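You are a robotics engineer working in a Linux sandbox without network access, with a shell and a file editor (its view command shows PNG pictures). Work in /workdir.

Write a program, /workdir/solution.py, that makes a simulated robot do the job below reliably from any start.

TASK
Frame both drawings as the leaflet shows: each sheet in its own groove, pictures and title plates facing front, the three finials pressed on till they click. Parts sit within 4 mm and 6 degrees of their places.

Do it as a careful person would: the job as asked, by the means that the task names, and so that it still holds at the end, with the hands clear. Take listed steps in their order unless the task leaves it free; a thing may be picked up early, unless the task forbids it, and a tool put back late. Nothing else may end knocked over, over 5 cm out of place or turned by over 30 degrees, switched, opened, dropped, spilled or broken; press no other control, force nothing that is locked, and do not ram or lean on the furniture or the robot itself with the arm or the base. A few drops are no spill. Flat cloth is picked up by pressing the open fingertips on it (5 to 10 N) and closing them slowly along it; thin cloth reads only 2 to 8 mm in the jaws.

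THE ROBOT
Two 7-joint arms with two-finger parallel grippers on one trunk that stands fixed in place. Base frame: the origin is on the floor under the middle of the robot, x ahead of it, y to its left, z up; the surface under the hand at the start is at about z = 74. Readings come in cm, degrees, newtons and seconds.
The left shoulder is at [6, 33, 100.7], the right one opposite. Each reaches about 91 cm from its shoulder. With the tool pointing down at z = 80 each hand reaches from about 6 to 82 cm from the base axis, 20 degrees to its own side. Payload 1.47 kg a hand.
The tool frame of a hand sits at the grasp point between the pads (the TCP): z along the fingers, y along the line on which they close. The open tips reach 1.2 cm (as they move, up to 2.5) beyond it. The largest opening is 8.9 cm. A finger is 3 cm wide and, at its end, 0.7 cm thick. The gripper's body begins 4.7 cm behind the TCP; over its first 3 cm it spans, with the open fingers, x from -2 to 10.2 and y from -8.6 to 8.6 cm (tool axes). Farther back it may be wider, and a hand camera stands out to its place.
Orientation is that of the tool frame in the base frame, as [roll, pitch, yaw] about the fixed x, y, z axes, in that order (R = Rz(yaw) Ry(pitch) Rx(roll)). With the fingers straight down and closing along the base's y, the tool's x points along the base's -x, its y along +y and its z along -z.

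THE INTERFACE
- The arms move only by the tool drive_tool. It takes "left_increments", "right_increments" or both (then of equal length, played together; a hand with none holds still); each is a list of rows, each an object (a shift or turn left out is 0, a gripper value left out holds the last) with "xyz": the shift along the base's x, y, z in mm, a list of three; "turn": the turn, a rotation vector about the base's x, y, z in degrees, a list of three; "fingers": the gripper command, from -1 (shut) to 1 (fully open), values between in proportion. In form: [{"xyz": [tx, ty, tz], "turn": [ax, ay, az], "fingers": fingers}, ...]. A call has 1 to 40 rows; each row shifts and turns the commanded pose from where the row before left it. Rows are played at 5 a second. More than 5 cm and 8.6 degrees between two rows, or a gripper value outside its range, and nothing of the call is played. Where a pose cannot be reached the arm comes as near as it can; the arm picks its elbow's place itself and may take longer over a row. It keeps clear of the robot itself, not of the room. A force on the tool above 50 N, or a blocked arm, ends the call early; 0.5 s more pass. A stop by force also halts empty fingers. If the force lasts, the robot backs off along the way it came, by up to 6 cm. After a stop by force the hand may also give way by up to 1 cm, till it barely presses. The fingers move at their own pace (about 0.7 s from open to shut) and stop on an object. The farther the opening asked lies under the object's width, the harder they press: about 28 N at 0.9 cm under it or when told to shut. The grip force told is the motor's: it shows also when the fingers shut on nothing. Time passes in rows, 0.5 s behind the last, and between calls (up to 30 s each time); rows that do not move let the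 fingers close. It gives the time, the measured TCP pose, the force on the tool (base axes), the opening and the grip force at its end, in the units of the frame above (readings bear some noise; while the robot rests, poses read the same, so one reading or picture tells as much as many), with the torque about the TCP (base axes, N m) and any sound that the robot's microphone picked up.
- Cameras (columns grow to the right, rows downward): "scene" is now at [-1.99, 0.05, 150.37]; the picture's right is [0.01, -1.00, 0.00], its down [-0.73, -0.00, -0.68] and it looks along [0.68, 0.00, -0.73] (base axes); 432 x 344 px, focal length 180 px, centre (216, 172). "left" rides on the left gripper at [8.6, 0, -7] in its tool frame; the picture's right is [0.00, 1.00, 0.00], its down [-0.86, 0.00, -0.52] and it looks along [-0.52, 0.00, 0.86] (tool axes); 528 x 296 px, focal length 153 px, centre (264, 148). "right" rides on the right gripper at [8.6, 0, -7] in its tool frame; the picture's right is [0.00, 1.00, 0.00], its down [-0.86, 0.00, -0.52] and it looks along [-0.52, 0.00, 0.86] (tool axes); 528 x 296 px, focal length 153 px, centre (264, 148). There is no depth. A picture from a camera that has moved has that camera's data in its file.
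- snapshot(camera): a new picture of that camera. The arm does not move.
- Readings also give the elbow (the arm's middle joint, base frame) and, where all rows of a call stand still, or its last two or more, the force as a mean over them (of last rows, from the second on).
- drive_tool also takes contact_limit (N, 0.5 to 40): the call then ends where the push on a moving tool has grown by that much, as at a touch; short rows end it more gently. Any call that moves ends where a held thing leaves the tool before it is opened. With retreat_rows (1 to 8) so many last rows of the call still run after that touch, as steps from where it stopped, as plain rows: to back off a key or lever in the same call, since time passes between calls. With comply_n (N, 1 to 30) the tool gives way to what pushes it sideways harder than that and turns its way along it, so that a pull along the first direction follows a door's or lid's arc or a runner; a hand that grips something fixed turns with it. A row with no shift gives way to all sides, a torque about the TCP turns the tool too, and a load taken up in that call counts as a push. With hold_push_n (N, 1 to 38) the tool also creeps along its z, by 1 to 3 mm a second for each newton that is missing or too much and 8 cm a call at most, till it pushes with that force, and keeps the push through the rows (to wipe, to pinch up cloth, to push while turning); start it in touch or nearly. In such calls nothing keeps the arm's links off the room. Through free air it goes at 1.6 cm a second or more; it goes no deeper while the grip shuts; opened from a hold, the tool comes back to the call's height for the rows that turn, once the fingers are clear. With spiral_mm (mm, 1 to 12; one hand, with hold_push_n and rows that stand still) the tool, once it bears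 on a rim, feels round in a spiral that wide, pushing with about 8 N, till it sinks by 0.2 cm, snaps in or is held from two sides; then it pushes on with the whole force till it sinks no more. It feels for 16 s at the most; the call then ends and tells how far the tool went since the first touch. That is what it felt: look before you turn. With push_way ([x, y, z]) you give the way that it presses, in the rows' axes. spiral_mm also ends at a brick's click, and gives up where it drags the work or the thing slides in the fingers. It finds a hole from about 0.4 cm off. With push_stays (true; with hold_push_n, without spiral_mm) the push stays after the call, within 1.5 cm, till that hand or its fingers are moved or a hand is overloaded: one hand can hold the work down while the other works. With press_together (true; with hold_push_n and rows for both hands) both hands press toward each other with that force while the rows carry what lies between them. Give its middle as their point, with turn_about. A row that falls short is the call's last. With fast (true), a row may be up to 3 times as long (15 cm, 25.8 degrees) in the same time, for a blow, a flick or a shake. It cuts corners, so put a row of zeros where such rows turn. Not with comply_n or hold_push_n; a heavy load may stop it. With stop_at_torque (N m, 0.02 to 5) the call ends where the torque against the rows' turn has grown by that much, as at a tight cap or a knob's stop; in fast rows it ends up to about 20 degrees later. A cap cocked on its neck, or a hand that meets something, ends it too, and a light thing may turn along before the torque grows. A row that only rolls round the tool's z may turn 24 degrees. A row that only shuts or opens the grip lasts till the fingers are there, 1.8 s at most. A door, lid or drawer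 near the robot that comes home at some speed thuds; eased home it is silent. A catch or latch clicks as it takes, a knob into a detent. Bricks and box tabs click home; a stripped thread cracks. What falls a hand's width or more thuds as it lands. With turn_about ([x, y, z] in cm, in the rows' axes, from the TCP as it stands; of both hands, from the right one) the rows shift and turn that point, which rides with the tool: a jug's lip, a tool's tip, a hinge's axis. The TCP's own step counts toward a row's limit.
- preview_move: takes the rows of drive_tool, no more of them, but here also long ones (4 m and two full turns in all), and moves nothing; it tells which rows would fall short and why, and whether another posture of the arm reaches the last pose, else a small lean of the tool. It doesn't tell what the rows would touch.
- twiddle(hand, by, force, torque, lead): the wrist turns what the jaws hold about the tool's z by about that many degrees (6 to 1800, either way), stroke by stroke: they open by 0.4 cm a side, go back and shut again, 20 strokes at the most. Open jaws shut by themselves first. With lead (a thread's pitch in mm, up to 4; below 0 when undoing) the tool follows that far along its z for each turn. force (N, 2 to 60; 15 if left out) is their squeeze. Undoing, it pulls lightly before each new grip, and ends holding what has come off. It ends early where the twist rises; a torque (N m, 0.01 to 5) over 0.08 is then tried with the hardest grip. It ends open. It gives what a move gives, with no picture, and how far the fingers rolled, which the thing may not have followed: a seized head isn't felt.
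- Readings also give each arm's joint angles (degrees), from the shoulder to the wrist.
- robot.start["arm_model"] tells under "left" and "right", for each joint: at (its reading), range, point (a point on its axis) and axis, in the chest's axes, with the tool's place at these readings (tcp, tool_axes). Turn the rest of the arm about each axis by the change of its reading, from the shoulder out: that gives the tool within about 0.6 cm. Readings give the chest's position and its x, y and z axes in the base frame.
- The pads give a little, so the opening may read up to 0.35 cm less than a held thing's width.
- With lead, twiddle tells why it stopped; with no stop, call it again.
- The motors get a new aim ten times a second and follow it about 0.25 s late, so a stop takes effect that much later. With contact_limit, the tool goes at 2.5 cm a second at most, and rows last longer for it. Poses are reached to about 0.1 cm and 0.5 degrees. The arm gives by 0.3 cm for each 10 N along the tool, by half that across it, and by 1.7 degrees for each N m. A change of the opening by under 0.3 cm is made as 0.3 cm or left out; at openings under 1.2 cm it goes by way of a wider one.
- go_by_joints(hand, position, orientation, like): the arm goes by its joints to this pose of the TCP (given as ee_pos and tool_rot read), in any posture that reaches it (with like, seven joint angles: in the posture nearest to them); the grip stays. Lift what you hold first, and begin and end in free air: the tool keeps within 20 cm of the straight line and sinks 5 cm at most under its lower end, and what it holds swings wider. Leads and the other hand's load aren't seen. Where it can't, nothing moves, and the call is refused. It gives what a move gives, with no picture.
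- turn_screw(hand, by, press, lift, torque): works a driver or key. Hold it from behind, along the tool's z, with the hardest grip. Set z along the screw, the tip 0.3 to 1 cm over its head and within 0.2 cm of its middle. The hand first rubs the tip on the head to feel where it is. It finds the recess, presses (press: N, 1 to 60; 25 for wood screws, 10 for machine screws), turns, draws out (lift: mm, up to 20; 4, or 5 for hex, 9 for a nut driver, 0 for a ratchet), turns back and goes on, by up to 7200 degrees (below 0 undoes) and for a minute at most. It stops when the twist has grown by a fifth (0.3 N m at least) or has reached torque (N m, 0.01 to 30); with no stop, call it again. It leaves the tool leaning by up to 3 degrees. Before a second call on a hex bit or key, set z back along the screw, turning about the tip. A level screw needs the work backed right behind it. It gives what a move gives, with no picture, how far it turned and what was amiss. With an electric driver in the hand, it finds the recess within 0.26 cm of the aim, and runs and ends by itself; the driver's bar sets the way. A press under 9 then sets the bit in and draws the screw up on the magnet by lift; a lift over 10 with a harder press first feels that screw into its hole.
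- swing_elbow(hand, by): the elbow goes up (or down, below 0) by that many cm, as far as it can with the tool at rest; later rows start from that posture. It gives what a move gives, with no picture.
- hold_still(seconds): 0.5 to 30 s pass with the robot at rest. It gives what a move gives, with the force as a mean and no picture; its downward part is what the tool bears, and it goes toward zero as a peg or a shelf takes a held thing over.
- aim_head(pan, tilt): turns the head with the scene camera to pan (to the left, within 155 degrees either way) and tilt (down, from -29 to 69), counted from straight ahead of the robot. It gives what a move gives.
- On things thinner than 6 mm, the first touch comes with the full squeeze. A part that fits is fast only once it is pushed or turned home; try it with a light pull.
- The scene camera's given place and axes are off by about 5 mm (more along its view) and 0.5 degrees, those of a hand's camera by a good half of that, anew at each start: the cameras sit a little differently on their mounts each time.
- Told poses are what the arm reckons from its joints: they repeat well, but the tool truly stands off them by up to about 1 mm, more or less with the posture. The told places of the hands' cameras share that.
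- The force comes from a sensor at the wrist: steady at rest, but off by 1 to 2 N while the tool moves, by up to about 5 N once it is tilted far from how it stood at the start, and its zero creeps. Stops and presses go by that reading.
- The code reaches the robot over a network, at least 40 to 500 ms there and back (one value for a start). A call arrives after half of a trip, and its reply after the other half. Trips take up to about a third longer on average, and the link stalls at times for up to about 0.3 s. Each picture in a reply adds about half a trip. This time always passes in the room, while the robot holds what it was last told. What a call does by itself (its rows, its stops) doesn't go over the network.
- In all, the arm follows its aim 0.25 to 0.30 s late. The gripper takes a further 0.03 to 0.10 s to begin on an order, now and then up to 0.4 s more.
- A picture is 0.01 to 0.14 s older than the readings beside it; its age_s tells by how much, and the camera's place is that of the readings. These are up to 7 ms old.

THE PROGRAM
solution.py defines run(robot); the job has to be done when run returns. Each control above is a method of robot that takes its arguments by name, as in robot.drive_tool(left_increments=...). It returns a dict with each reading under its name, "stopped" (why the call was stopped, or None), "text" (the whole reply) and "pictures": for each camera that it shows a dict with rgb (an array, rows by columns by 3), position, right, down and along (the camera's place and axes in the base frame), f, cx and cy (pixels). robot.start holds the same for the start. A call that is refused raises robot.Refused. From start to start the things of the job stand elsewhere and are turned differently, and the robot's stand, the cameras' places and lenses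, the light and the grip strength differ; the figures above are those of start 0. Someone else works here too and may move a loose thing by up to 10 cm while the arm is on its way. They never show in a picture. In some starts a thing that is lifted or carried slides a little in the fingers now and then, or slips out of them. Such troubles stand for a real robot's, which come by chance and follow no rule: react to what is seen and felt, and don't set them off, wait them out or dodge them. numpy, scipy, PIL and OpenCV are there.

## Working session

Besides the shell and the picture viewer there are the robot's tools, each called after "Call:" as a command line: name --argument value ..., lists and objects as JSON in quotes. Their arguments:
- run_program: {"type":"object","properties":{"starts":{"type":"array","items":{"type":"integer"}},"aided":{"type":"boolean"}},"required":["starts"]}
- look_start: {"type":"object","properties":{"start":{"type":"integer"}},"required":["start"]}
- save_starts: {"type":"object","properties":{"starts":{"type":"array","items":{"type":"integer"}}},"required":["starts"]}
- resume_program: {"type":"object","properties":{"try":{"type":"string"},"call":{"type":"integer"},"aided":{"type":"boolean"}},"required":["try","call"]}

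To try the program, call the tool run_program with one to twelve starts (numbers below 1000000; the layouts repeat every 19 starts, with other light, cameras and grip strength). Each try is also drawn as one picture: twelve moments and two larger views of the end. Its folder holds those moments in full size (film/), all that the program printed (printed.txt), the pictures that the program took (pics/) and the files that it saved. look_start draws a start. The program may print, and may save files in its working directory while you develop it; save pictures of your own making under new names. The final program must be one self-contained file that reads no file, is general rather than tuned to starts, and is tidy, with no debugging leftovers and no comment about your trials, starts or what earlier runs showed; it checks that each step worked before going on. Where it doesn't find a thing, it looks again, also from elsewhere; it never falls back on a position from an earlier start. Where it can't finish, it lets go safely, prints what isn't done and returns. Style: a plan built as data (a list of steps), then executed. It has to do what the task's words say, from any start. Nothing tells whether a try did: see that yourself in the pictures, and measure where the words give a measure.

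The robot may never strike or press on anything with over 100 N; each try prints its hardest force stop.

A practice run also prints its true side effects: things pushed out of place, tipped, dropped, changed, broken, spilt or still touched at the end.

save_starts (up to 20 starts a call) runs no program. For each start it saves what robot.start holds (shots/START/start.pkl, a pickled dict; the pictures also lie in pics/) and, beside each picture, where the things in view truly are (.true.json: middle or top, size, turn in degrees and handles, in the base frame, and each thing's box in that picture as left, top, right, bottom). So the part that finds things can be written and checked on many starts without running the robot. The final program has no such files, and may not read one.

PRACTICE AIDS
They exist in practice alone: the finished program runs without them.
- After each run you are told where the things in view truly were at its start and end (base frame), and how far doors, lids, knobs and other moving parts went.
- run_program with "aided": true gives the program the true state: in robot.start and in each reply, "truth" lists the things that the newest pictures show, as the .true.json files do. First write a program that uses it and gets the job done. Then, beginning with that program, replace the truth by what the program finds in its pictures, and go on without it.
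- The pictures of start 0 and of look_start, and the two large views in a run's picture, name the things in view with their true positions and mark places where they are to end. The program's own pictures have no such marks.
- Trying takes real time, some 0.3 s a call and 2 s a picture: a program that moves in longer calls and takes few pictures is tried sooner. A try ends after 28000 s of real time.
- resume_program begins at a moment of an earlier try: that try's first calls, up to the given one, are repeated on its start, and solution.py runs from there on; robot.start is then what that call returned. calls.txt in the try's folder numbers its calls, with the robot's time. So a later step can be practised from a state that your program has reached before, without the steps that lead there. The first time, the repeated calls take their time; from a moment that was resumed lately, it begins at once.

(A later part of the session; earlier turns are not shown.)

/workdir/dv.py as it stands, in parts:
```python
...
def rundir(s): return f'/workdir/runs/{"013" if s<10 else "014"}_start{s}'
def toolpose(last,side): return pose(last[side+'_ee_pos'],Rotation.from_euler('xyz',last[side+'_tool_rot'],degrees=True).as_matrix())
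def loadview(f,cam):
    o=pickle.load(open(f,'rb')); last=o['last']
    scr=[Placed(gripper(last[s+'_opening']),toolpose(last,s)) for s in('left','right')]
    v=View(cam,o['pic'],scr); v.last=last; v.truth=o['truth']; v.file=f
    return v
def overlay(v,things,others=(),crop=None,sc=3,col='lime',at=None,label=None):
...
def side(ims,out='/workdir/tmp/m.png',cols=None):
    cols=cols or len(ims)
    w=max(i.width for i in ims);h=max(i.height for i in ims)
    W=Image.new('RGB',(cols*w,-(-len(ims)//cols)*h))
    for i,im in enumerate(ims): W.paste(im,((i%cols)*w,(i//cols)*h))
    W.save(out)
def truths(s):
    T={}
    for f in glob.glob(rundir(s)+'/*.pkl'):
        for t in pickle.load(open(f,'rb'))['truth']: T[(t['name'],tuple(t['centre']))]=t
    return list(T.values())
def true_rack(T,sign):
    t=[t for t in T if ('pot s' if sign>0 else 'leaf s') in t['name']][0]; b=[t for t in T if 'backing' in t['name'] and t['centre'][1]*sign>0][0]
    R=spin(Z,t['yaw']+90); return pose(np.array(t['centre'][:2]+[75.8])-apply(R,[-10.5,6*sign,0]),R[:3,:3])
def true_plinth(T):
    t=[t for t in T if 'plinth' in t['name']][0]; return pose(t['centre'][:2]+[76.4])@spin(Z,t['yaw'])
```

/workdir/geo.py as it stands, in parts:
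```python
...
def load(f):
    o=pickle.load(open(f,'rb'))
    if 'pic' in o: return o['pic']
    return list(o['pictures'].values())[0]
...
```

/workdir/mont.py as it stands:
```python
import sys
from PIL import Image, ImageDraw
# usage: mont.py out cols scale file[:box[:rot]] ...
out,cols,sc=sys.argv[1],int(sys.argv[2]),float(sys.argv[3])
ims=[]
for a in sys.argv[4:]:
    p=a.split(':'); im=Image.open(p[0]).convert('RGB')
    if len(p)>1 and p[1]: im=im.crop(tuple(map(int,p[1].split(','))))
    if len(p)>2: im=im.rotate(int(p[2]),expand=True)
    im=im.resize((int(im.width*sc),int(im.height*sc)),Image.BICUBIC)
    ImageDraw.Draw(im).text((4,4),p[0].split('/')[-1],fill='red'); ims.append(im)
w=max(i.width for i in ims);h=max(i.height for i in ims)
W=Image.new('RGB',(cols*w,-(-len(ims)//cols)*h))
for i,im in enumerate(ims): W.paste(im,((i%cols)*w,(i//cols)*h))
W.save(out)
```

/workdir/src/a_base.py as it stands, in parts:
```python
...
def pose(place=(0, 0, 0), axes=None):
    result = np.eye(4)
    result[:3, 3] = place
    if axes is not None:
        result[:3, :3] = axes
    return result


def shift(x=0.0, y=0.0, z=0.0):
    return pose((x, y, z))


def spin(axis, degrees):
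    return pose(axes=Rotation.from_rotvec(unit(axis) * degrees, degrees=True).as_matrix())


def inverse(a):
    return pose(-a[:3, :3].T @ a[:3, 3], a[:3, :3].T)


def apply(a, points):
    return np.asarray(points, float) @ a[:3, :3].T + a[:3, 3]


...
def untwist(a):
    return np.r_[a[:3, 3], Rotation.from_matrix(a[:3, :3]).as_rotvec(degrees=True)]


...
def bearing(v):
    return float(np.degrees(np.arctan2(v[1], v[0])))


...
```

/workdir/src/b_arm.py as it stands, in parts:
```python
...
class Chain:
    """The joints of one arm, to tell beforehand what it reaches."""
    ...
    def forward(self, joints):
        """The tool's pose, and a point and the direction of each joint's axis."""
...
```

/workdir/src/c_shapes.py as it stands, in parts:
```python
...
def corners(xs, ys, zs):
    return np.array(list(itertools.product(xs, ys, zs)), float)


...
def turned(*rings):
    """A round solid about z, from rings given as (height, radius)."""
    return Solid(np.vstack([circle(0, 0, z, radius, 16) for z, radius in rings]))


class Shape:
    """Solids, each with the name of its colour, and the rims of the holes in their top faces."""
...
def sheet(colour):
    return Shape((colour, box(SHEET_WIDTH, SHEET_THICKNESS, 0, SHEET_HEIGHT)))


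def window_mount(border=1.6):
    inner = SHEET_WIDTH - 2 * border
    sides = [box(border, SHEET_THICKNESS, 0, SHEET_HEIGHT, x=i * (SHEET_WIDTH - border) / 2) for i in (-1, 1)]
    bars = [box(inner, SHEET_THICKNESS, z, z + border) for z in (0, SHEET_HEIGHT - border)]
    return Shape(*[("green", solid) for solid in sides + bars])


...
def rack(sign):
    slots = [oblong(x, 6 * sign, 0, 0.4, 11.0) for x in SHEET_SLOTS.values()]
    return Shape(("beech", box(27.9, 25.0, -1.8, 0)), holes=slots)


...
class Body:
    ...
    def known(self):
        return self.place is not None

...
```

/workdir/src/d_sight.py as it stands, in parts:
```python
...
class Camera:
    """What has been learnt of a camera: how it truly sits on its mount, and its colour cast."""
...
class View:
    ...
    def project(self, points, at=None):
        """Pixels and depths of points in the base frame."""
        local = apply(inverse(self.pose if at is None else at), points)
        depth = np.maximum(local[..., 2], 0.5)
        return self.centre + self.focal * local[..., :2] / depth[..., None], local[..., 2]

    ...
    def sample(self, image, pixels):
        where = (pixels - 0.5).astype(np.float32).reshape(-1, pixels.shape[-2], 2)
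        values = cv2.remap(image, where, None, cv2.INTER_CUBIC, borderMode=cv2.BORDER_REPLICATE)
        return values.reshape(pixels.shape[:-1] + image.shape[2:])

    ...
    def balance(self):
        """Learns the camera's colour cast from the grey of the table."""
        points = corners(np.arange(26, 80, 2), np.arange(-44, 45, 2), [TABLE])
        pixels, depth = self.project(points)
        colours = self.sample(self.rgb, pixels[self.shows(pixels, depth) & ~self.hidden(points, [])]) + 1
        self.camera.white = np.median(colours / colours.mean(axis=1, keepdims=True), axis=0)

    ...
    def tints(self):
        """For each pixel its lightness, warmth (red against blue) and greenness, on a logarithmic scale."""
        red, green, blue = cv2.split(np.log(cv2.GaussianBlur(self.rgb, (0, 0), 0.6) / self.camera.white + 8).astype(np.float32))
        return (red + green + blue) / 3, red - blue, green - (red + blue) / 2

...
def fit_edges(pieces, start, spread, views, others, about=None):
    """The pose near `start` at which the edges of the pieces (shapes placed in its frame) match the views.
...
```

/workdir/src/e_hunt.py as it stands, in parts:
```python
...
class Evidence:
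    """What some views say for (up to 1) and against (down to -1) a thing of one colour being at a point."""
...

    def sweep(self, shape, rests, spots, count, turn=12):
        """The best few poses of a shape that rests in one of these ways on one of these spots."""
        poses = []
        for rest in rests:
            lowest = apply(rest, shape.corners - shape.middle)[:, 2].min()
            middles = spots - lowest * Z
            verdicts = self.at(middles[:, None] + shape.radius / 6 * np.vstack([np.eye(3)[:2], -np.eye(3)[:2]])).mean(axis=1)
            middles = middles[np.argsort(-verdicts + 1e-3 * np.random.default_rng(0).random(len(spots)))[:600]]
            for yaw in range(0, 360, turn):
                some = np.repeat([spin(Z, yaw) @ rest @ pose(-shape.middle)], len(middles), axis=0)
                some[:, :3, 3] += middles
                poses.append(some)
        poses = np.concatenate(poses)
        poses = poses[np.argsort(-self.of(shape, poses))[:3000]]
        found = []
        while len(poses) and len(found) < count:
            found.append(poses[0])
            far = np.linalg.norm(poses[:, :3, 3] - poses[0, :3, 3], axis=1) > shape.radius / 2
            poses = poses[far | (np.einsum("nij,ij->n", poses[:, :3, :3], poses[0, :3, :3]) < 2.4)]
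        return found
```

View /workdir/tmp/m.png

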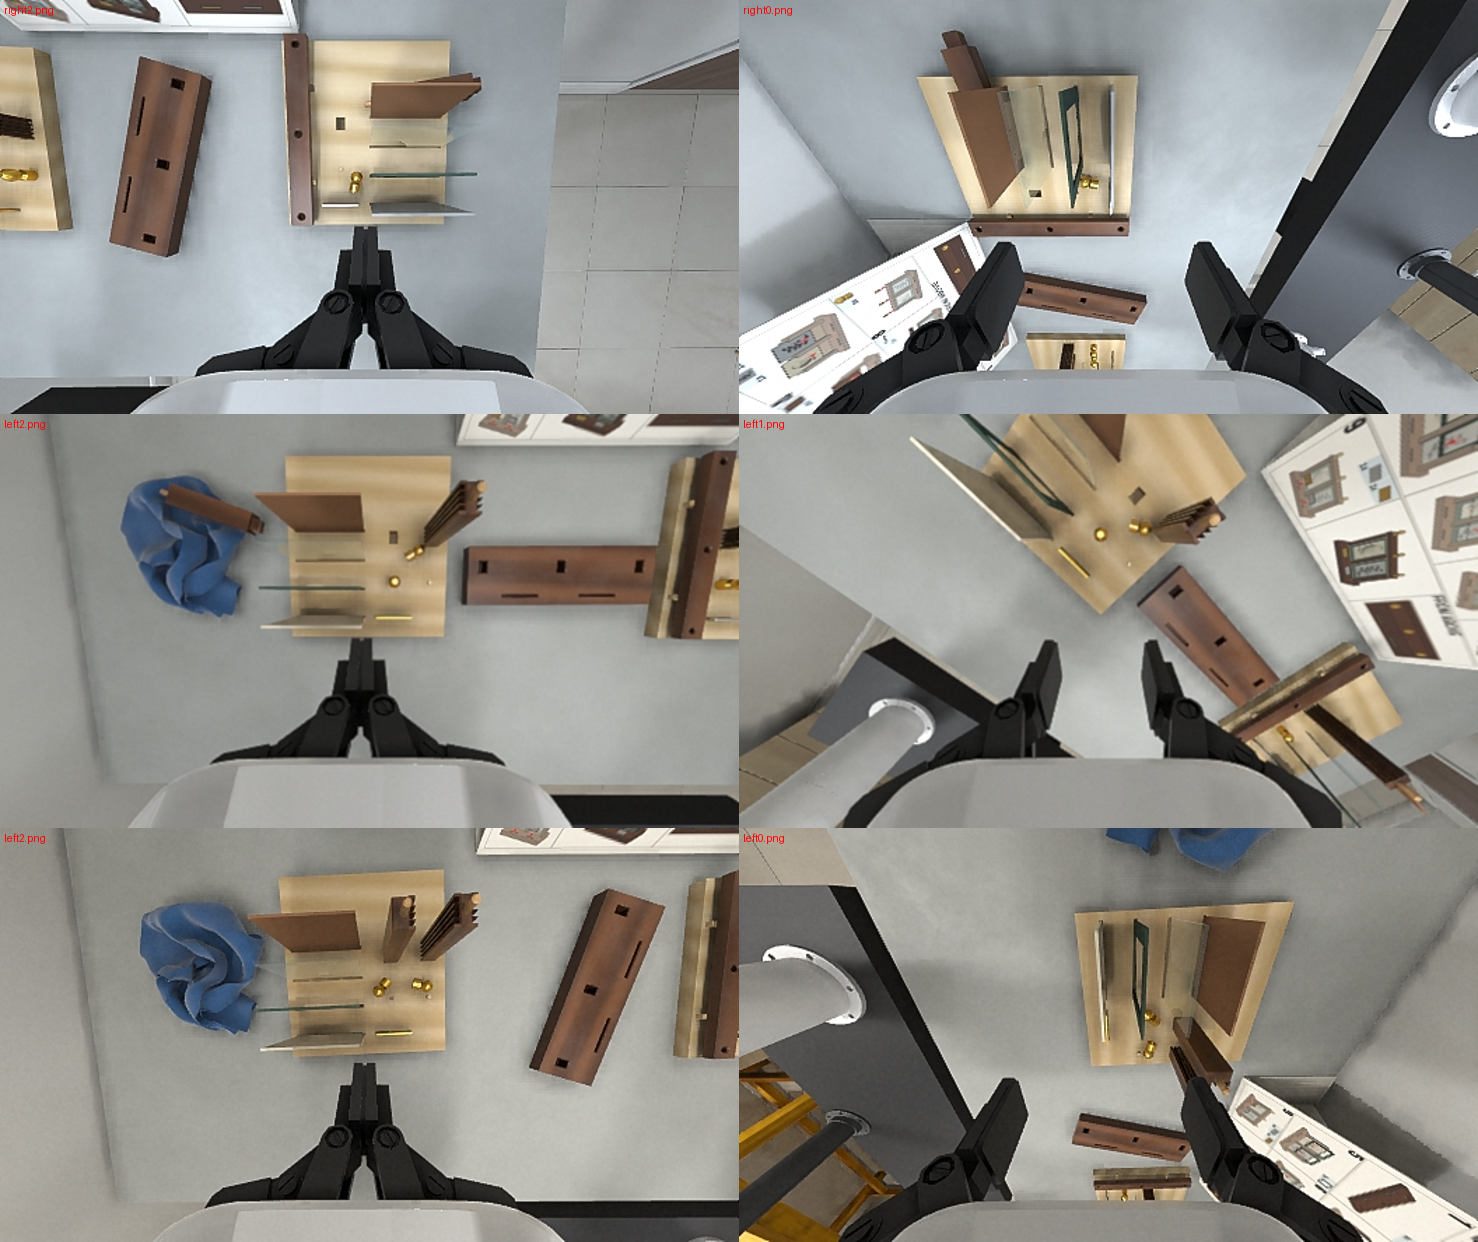

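```bash
cd /workdir && python - <<'E'
import re
s=open('src/e_hunt.py').read()
s=s.replace("def sweep(self, shape, rests, spots, count, turn=12):","def sweep(self, shape, rests, spots, count, yaws=range(0, 360, 12)):")
s=s.replace("for yaw in range(0, 360, turn):","for yaw in yaws:")
open('src/e_hunt.py','w').write(s)
E
cat > t/s1.py <<'E'
from dv import *
I=np.eye(4); ims=[]
def stock(sign):
    out=[(rack(sign),I)]
    for k,x in SHEET_SLOTS.items():
        if k=='pane': continue
        out.append(({'drawing':sheet('cream'),'mount':window_mount(),'backing':sheet('board')}[k],shift(x,6*sign,-1.4)@spin(Z,-90)))
    if sign<0: out.append((RAIL,shift(0,9.9,.8)))
    return out
res={}
for s in range(19):
    T=truths(s); cam=Camera('scene'); v=loadview(f'{rundir(s)}/scene.pkl',cam); v.balance(); t0=time.time()
    out=[]; known=[]
    ev=Evidence([v],'beech',[])
    ev.maps[0]=np.maximum(ev.maps[0],np.where(v.tints[1]>.15,.4,-1)).astype(np.float32)
    for sign in(1,-1):
        sh=rack(sign); c=ev.sweep(sh,[I],corners(np.arange(35,85.),sign*np.arange(10,55.),[74]),1,(0,))[0]
        R=true_rack(T,sign); out+=[untwist(inverse(R)@c)[[0,1]]]
        fs=[fit_edges(stock(sign),c@shift(x,y),[1,1,.1,.1,.1,3],[v],[]) for x in(-2,0,2) for y in(-2,0,2)]
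        f=max(fs,key=lambda f:f.support); out+=[untwist(inverse(R)@f.pose)[[0,1,5]],np.array([f.share])]; known.append(Placed(sh,f.pose))
    res[s]=known
    print(s,*[o.round(1) for o in out],f'{time.time()-t0:.1f}')
E
./py t/s1.py
```

```text
0 [ 0. -2.] [-0.4 -0.3 -0.6] [0.8] [-1.  0.] [-1.1 -0.4 -0.3] [0.8] 0.5
1 [-1.  0.] [ 0.3 -0.4  0.8] [0.8] [0. 0.] [ 0.4 -0.1  0.1] [0.8] 0.5
2 [-2. -1.] [-1.3 -0.4  0.8] [0.8] [-1. -1.] [-0.5 -0.3  0.6] [0.8] 0.6
3 [ 1.6 -2. ] [ 1.3  0.3 -0.1] [0.8] [2. 0.] [ 1.4  0.1 -0.3] [0.8] 0.5
4 [ 0. -2.] [0.5 0.2 0.1] [0.8] [ 1.3 -0.6] [ 0.2 -0.2  0.2] [0.8] 0.4
5 [-2. -2.] [-1.1  0.1  0.2] [0.8] [-1.3 -0.1] [-1.3  0.3  0.6] [0.8] 0.5
6 [-1. -5.] [ 0.   0.2 -0.1] [0.8] [0. 1.] [-0.   0.3 -0.2] [0.8] 0.5
7 [0. 0.] [-0.1 -0.3  0.9] [0.7] [-0.1 -0.4] [ 0.1  0.3 -0.1] [0.8] 0.5
8 [ 1. -1.] [ 0.8 -0.7  0.6] [0.8] [0. 0.] [ 1.1 -0.8  0. ] [0.8] 0.6
9 [-0.6 -1.2] [-0.7 -0.6 -0. ] [0.8] [-1.  0.] [-0.6 -0.2  0.1] [0.8] 0.5
10 [ 1.3 -1.5] [ 0.1  0.5 -0.2] [0.8] [0. 1.] [-0.4  0.3 -0.4] [0.8] 0.5
11 [ 0.  -4.3] [ 0.3 -1.   0.5] [0.8] [ 1. -1.] [ 0.3 -0.9 -0.1] [0.8] 0.5
12 [ 0. -1.] [-0.8 -0.9  0.1] [0.8] [-2.2  0.2] [-1.3 -0.7 -0.3] [0.8] 0.6
13 [-1.  1.] [ 0.5  0.5 -0.3] [0.8] [0. 1.] [-0.1  0.1 -0. ] [0.8] 0.5
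14 [-0.4 -3.9] [-1.1  0.6  0.1] [0.8] [-0.9  1.8] [-1.1  1.5 -0. ] [0.7] 0.6
15 [ 0.2 -1. ] [ 0.8  0.4 -0.1] [0.8] [ 0.6 -0.5] [ 0.4  0.  -0.2] [0.8] 0.6
16 [-2.1  0.4] [-0.9  0.4  1.4] [0.8] [0. 0.] [-0.2  1.2  0.4] [0.8] 0.5
17 [-2.  0.] [-1.4  0.6  0.3] [0.8] [-0.9  1.1] [-1.7  0.5 -0.5] [0.8] 0.5
18 [ 1. -3.] [0.9 0.9 0.1] [0.8] [1.2 1. ] [0.9 0.5 0.2] [0.8] 0.5
```

```bash
cd /workdir && cat > t/k1.py <<'E'
from dv import *
st=pickle.load(open(sorted(glob.glob('shots/*/start.pkl'))[0],'rb'))
c=Chain(st,'left')
for q4 in(0,10,15,20,25,30,35,45):
    tool,p,a=c.forward(np.array([0,0,0,q4,0,0,0.])); w=tool[:3,3]-24.7*tool[:3,2]; print(q4,np.linalg.norm(w-p[0]).round(1),np.linalg.norm(w-p[1]).round(1))
print(p,a,tool)
for s in range(19):
    T=truths(s); o=[]
    for sg in(1,-1):
        R=true_rack(T,sg); b=apply(R,[3,6*sg,11.6]); o+=[R[:2,3].round(0),np.linalg.norm(b+24.7*Z-(6,33*sg,100.7)).round(1)]
    P=true_plinth(T); print(s,*o,P[:2,3],bearing(P[:3,0]).__round__())
E
./py t/k1.py
```

```text
0 64.3 64.3
10 65.8 65.8
15 66.3 66.3
20 66.8 66.8
25 67.1 67.1
30 67.2 67.2
35 67.3 67.3
45 67.0 67.0
[[  5.99  33.01 100.7 ]
 [  5.99  33.01 100.7 ]
 [  5.98  33.01 130.  ]
 [ 11.23  33.02 130.  ]
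 [ 29.98  33.02 159.69]
 [ 29.98  33.02 159.69]
 [ 31.45  33.02 171.92]] [[ 0.    0.   -1.  ]
 [-0.    1.    0.  ]
 [ 0.   -0.   -1.  ]
 [-0.    1.   -0.  ]
 [-0.71 -0.   -0.71]
 [-0.    1.    0.  ]
 [-0.71 -0.   -0.71]] [[ -0.71   0.     0.71  42.04]
 [ -0.    -1.     0.    33.03]
 [  0.71   0.     0.71 182.52]
 [  0.     0.     0.     1.  ]]
0 [67. 33.] 65.3 [ 67. -27.] 65.0 [64.2  3.3] -112
1 [62. 23.] 60.2 [ 62. -37.] 60.9 [64.6 -6.8] -65
2 [62. 33.] 60.4 [ 62. -27.] 60.1 [57.7 -1.2] -174
3 [66. 40.] 65.8 [ 67. -22.] 65.2 [63.2 10.7] 164
4 [67. 33.] 65.3 [ 67. -27.] 64.6 [63.1  2.8] -90
5 [62. 28.] 60.1 [ 61. -33.] 60.0 [57.9  0.1] 167
6 [67. 33.] 65.3 [ 67. -27.] 65.0 [65.2  1.5] -150
7 [62. 28.] 60.1 [ 61. -36.] 59.5 [57.2 -3. ] -26
8 [72. 23.] 70.0 [ 72. -37.] 70.6 [ 68.9 -17.1] -3
9 [67. 28.] 64.9 [ 67. -32.] 65.2 [61.3  0.5] -178
10 [67. 35.] 65.2 [ 67. -27.] 65.0 [66.5  3.8] 101
11 [66. 32.] 64.9 [ 67. -27.] 65.0 [65.9  0.1] -152
12 [62. 28.] 60.1 [ 62. -34.] 60.8 [59.9  6.3] 3
13 [62. 28.] 60.1 [ 62. -32.] 60.3 [57.   4.3] -8
14 [62. 29.] 60.0 [ 61. -33.] 59.8 [59.7 -3. ] 8
15 [62. 31.] 59.8 [ 61. -34.] 60.1 [57.7 -5.6] -17
16 [62. 25.] 60.1 [ 62. -37.] 60.9 [58.6 -7.4] -145
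17 [67. 23.] 65.1 [ 67. -37.] 65.9 [67.4 -5.2] 44
18 [62. 33.] 60.4 [ 62. -29.] 59.8 [60.9  2.2] -62
```

```bash
cd /workdir && ls runs/012_start2 | tr '\n' ' '; ./py mont.py tmp/m.png 3 4 runs/012_start2/fin1a.png:204,110,324,220 runs/012_start2/fin1d.png:204,110,324,220 runs/012_start2/fin1c.png:204,110,324,220 runs/014_start15/left2.png:240,80,360,190 runs/014_start15/left1.png:240,50,360,160 runs/013_start3/right2.png:190,70,310,180
```

```text
calls.txt film film.png fin-1a.pkl fin-1a.png fin-1b.pkl fin-1b.png fin-1c.pkl fin-1c.png fin-1d.pkl fin-1d.png fin-1e.pkl fin-1e.png fin0a.pkl fin0a.png fin0b.pkl fin0b.png fin0c.pkl fin0c.png fin0d.pkl fin0d.png fin0e.pkl fin0e.png fin1a.pkl fin1a.png fin1b.pkl fin1b.png fin1c.pkl fin1c.png fin1d.pkl fin1d.png fin1e.pkl fin1e.png pics platelefta.pkl platelefta.png plateleftb.pkl plateleftb.png plateleftc.pkl plateleftc.png plateleftd.pkl plateleftd.png platerighta.pkl platerighta.png platerightb.pkl platerightb.png platerightc.pkl platerightc.png platerightd.pkl platerightd.png printed.txt rail0.pkl rail0.png rail1.pkl rail1.png rail2.pkl rail2.png rail3.pkl rail3.png solution.py 
```

View /workdir/tmp/m.png

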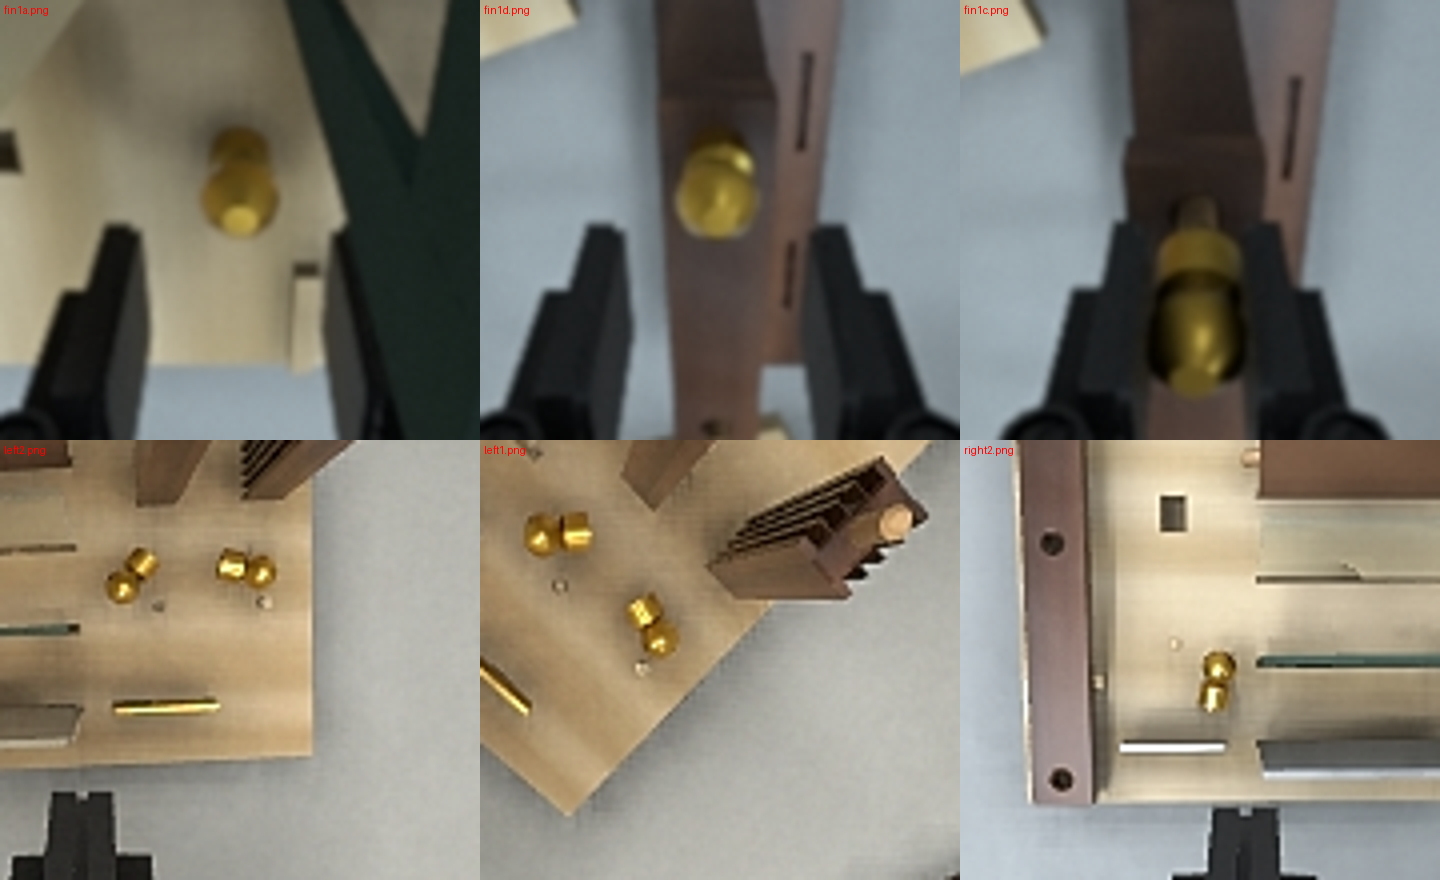

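```bash
cd /workdir && cat > t/f1.py <<'E'
from dv import *
res=pickle.load(open('tmp/cal.pkl','rb')); I=np.eye(4)
# rectified side views of lying finials
ims=[]
for s in range(19):
    T=truths(s)
    for t in T:
        if 'finial' in t['name'] and t['tilt']>30 and len(ims)<18:
            sd='left' if t['centre'][1]>0 else 'right'; cam=Camera(sd); cam.offset=res[s,sd][0]
            v=loadview(f'{rundir(s)}/{sd}2.pkl',cam); c=np.array(t['centre'])
            g=np.arange(-2.5,2.5,.02); Pn=c+np.stack(np.broadcast_arrays(-g[:,None],-g[None],0.),-1)
            im=Image.fromarray(np.clip(v.sample(v.rgb,v.project(Pn)[0]),0,255).astype(np.uint8)); D=ImageDraw.Draw(im)
            for k in range(25,250,50): D.line([k,0,k,8],fill='red'); D.line([0,k,8,k],fill='red')
            D.text((10,10),f"{s} {t['yaw']} {t['tilt']} z{c[2]}",fill='red'); ims.append(im)
print(t)
side(ims,cols=6)
E
./py t/f1.py
```

```text
{'name': 'finial', 'centre': [58.9, 27.7, 76.7], 'size': [2.0, 2.0, 3.0], 'yaw': 29.0, 'tilt': 85, 'foot_top_z': [75.3, 78.1]}
```

View /workdir/tmp/m.png

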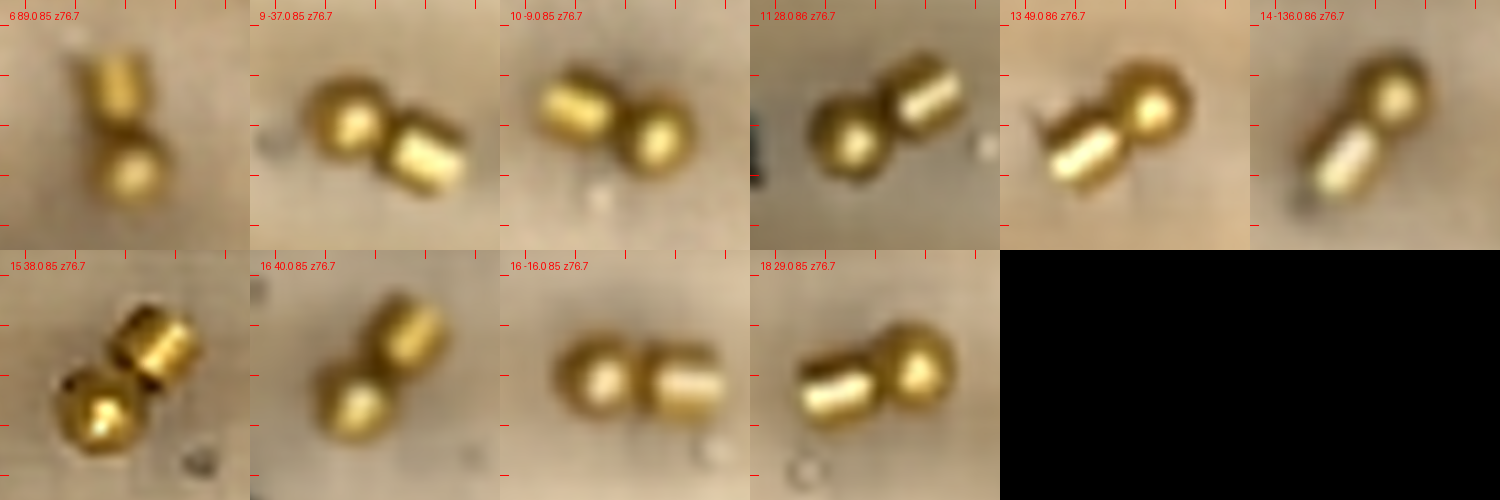

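```bash
cd /workdir && cat > t/f2.py <<'E'
from dv import *
res=pickle.load(open('tmp/cal.pkl','rb')); I=np.eye(4)
def fin(rc,hc,zb,rb,top):
    a=np.radians([-55,-28,0,28]); rings=[(zb+rb*np.sin(x),rb*np.cos(x)) for x in a]+[(top,np.sqrt(max(rb**2-(top-zb)**2,.04)))]
    return Shape(("gold",turned((0,rc),(hc,rc))),("gold",turned(*rings)))
cases=[]
for n,sd in(('1','right'),('-1','left'),('0','left')):
    cam=Camera(sd); cam.offset=res[2,sd][0]
    for k in'ade':
        v=loadview(f'runs/012_start2/fin{n}{k}.pkl',cam); tp=toolpose(v.last,sd)
        t=min([t for t in v.truth if 'finial' in t['name']],key=lambda t:np.linalg.norm(t['centre']-tp[:3,3])); cases.append(([v],pose(t['centre'])@shift(0,0,-1.5),[.1,.1,.05,.3,.3,.01]))
for s,d in((9,(0,1)),(15,(-1,.6)),(16,(0,1)),(18,(.3,-1)),(13,(.5,-1))):
    t=[t for t in truths(s) if 'finial' in t['name'] and t['tilt']>30][-1]; sd='left' if t['centre'][1]>0 else 'right'; cam=Camera(sd); cam.offset=res[s,sd][0]
    vs=[loadview(f'{rundir(s)}/{sd}{k}.pkl',cam) for k in'123']
    fs=[fit_edges([(fin(.8,1.3,2.1,.95,3),I)],pose(t['centre'])@spin(Z,a)@spin(Y,85)@shift(0,0,-1.5),[.1,.1,.2,8,1,.01],vs,[]) for a in range(0,360,20)]
    f=max(fs,key=lambda f:f.support); print(s,np.array([f.support for f in fs]).round(0)); cases.append((vs,f.pose,[.1,.1,.2,3,1,.01]))
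def score(p): sh=fin(*p); return np.mean([fit_edges([(sh,I)],at,sp,vs,[]).share for vs,at,sp in cases])
p=np.array([.8,1.3,2.1,.95,3.]); best=score(p); print(best)
for st in(.08,.04,.04):
    for i in range(5):
        for sg in(1,-1):
            q=p.copy(); q[i]+=sg*st; sc=score(q)
            if sc>best: best,p=sc,q; break
    print(p,best)
ims=[]
for vs,at,sp in cases[:3]+cases[-5:-2]:
    f=fit_edges([(fin(*p),I)],at,sp,vs,[]); v=vs[0]; c=v.project(apply(f.pose,[0,0,1.5]))[0].astype(int); ims.append(overlay(v,[Placed(fin(*p),f.pose)],crop=(c[0]-25,c[1]-25,c[0]+25,c[1]+25),sc=5))
side(ims)
# mount border
for b in(1.0,1.1,1.2,1.3,1.4,1.5,1.6,1.8):
    o=[]
    for s in(0,2,5,7):
        cam=Camera('left'); cam.offset=res[s,'left'][0]; vs=[loadview(f'{rundir(s)}/left{k}.pkl',cam) for k in'013']; R=res[s,'left'][1]
        oth=[Placed(sheet('cream'),R@shift(-10.5,6,-1.4)@spin(Z,-90)),Placed(rack(1),R)]
        o.append(fit_edges([(window_mount(b),I)],R@shift(-6,6,-1.4)@spin(Z,-90),[.1,.05,.05,2,.2,.3],vs,oth).share)
    print(b,np.array(o))
E
./py t/f2.py
```

```text
9 [11. 14. 15. 18. 15. 13. 12. 12. 13. 13. 12. 15. 13. 15. 14. 12. 11. 11.]
15 [12. 15. 12. 12. 13. 15. 15. 18. 16. 16. 13. 12. 13. 12. 12. 12. 14. 12.]
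16 [14. 14. 13. 14. 16. 15. 13. 11. 13. 13. 13. 15. 13. 13. 13. 12. 13. 15.]
18 [14. 13. 12. 13. 12. 14. 14. 12. 14. 12. 13. 15. 14. 15. 17. 15. 15. 12.]
13 [15. 15. 13. 12. 13. 12. 15. 15. 14. 13. 13. 12. 14. 15. 16. 19. 15. 15.]
0.5205231154769824
[0.8  1.22 2.18 0.95 3.  ] 0.5604866569636074
[0.84 1.18 2.14 0.95 3.  ] 0.5914065508714671
[0.84 1.14 2.14 0.95 3.  ] 0.5942870367292342
1.0 [0.64 0.62 0.61 0.65]
1.1 [0.64 0.62 0.61 0.65]
1.2 [0.63 0.62 0.6  0.66]
1.3 [0.63 0.61 0.59 0.67]
1.4 [0.67 0.64 0.63 0.69]
1.5 [0.66 0.64 0.63 0.69]
1.6 [0.65 0.62 0.63 0.69]
1.8 [0.63 0.61 0.58 0.67]
```

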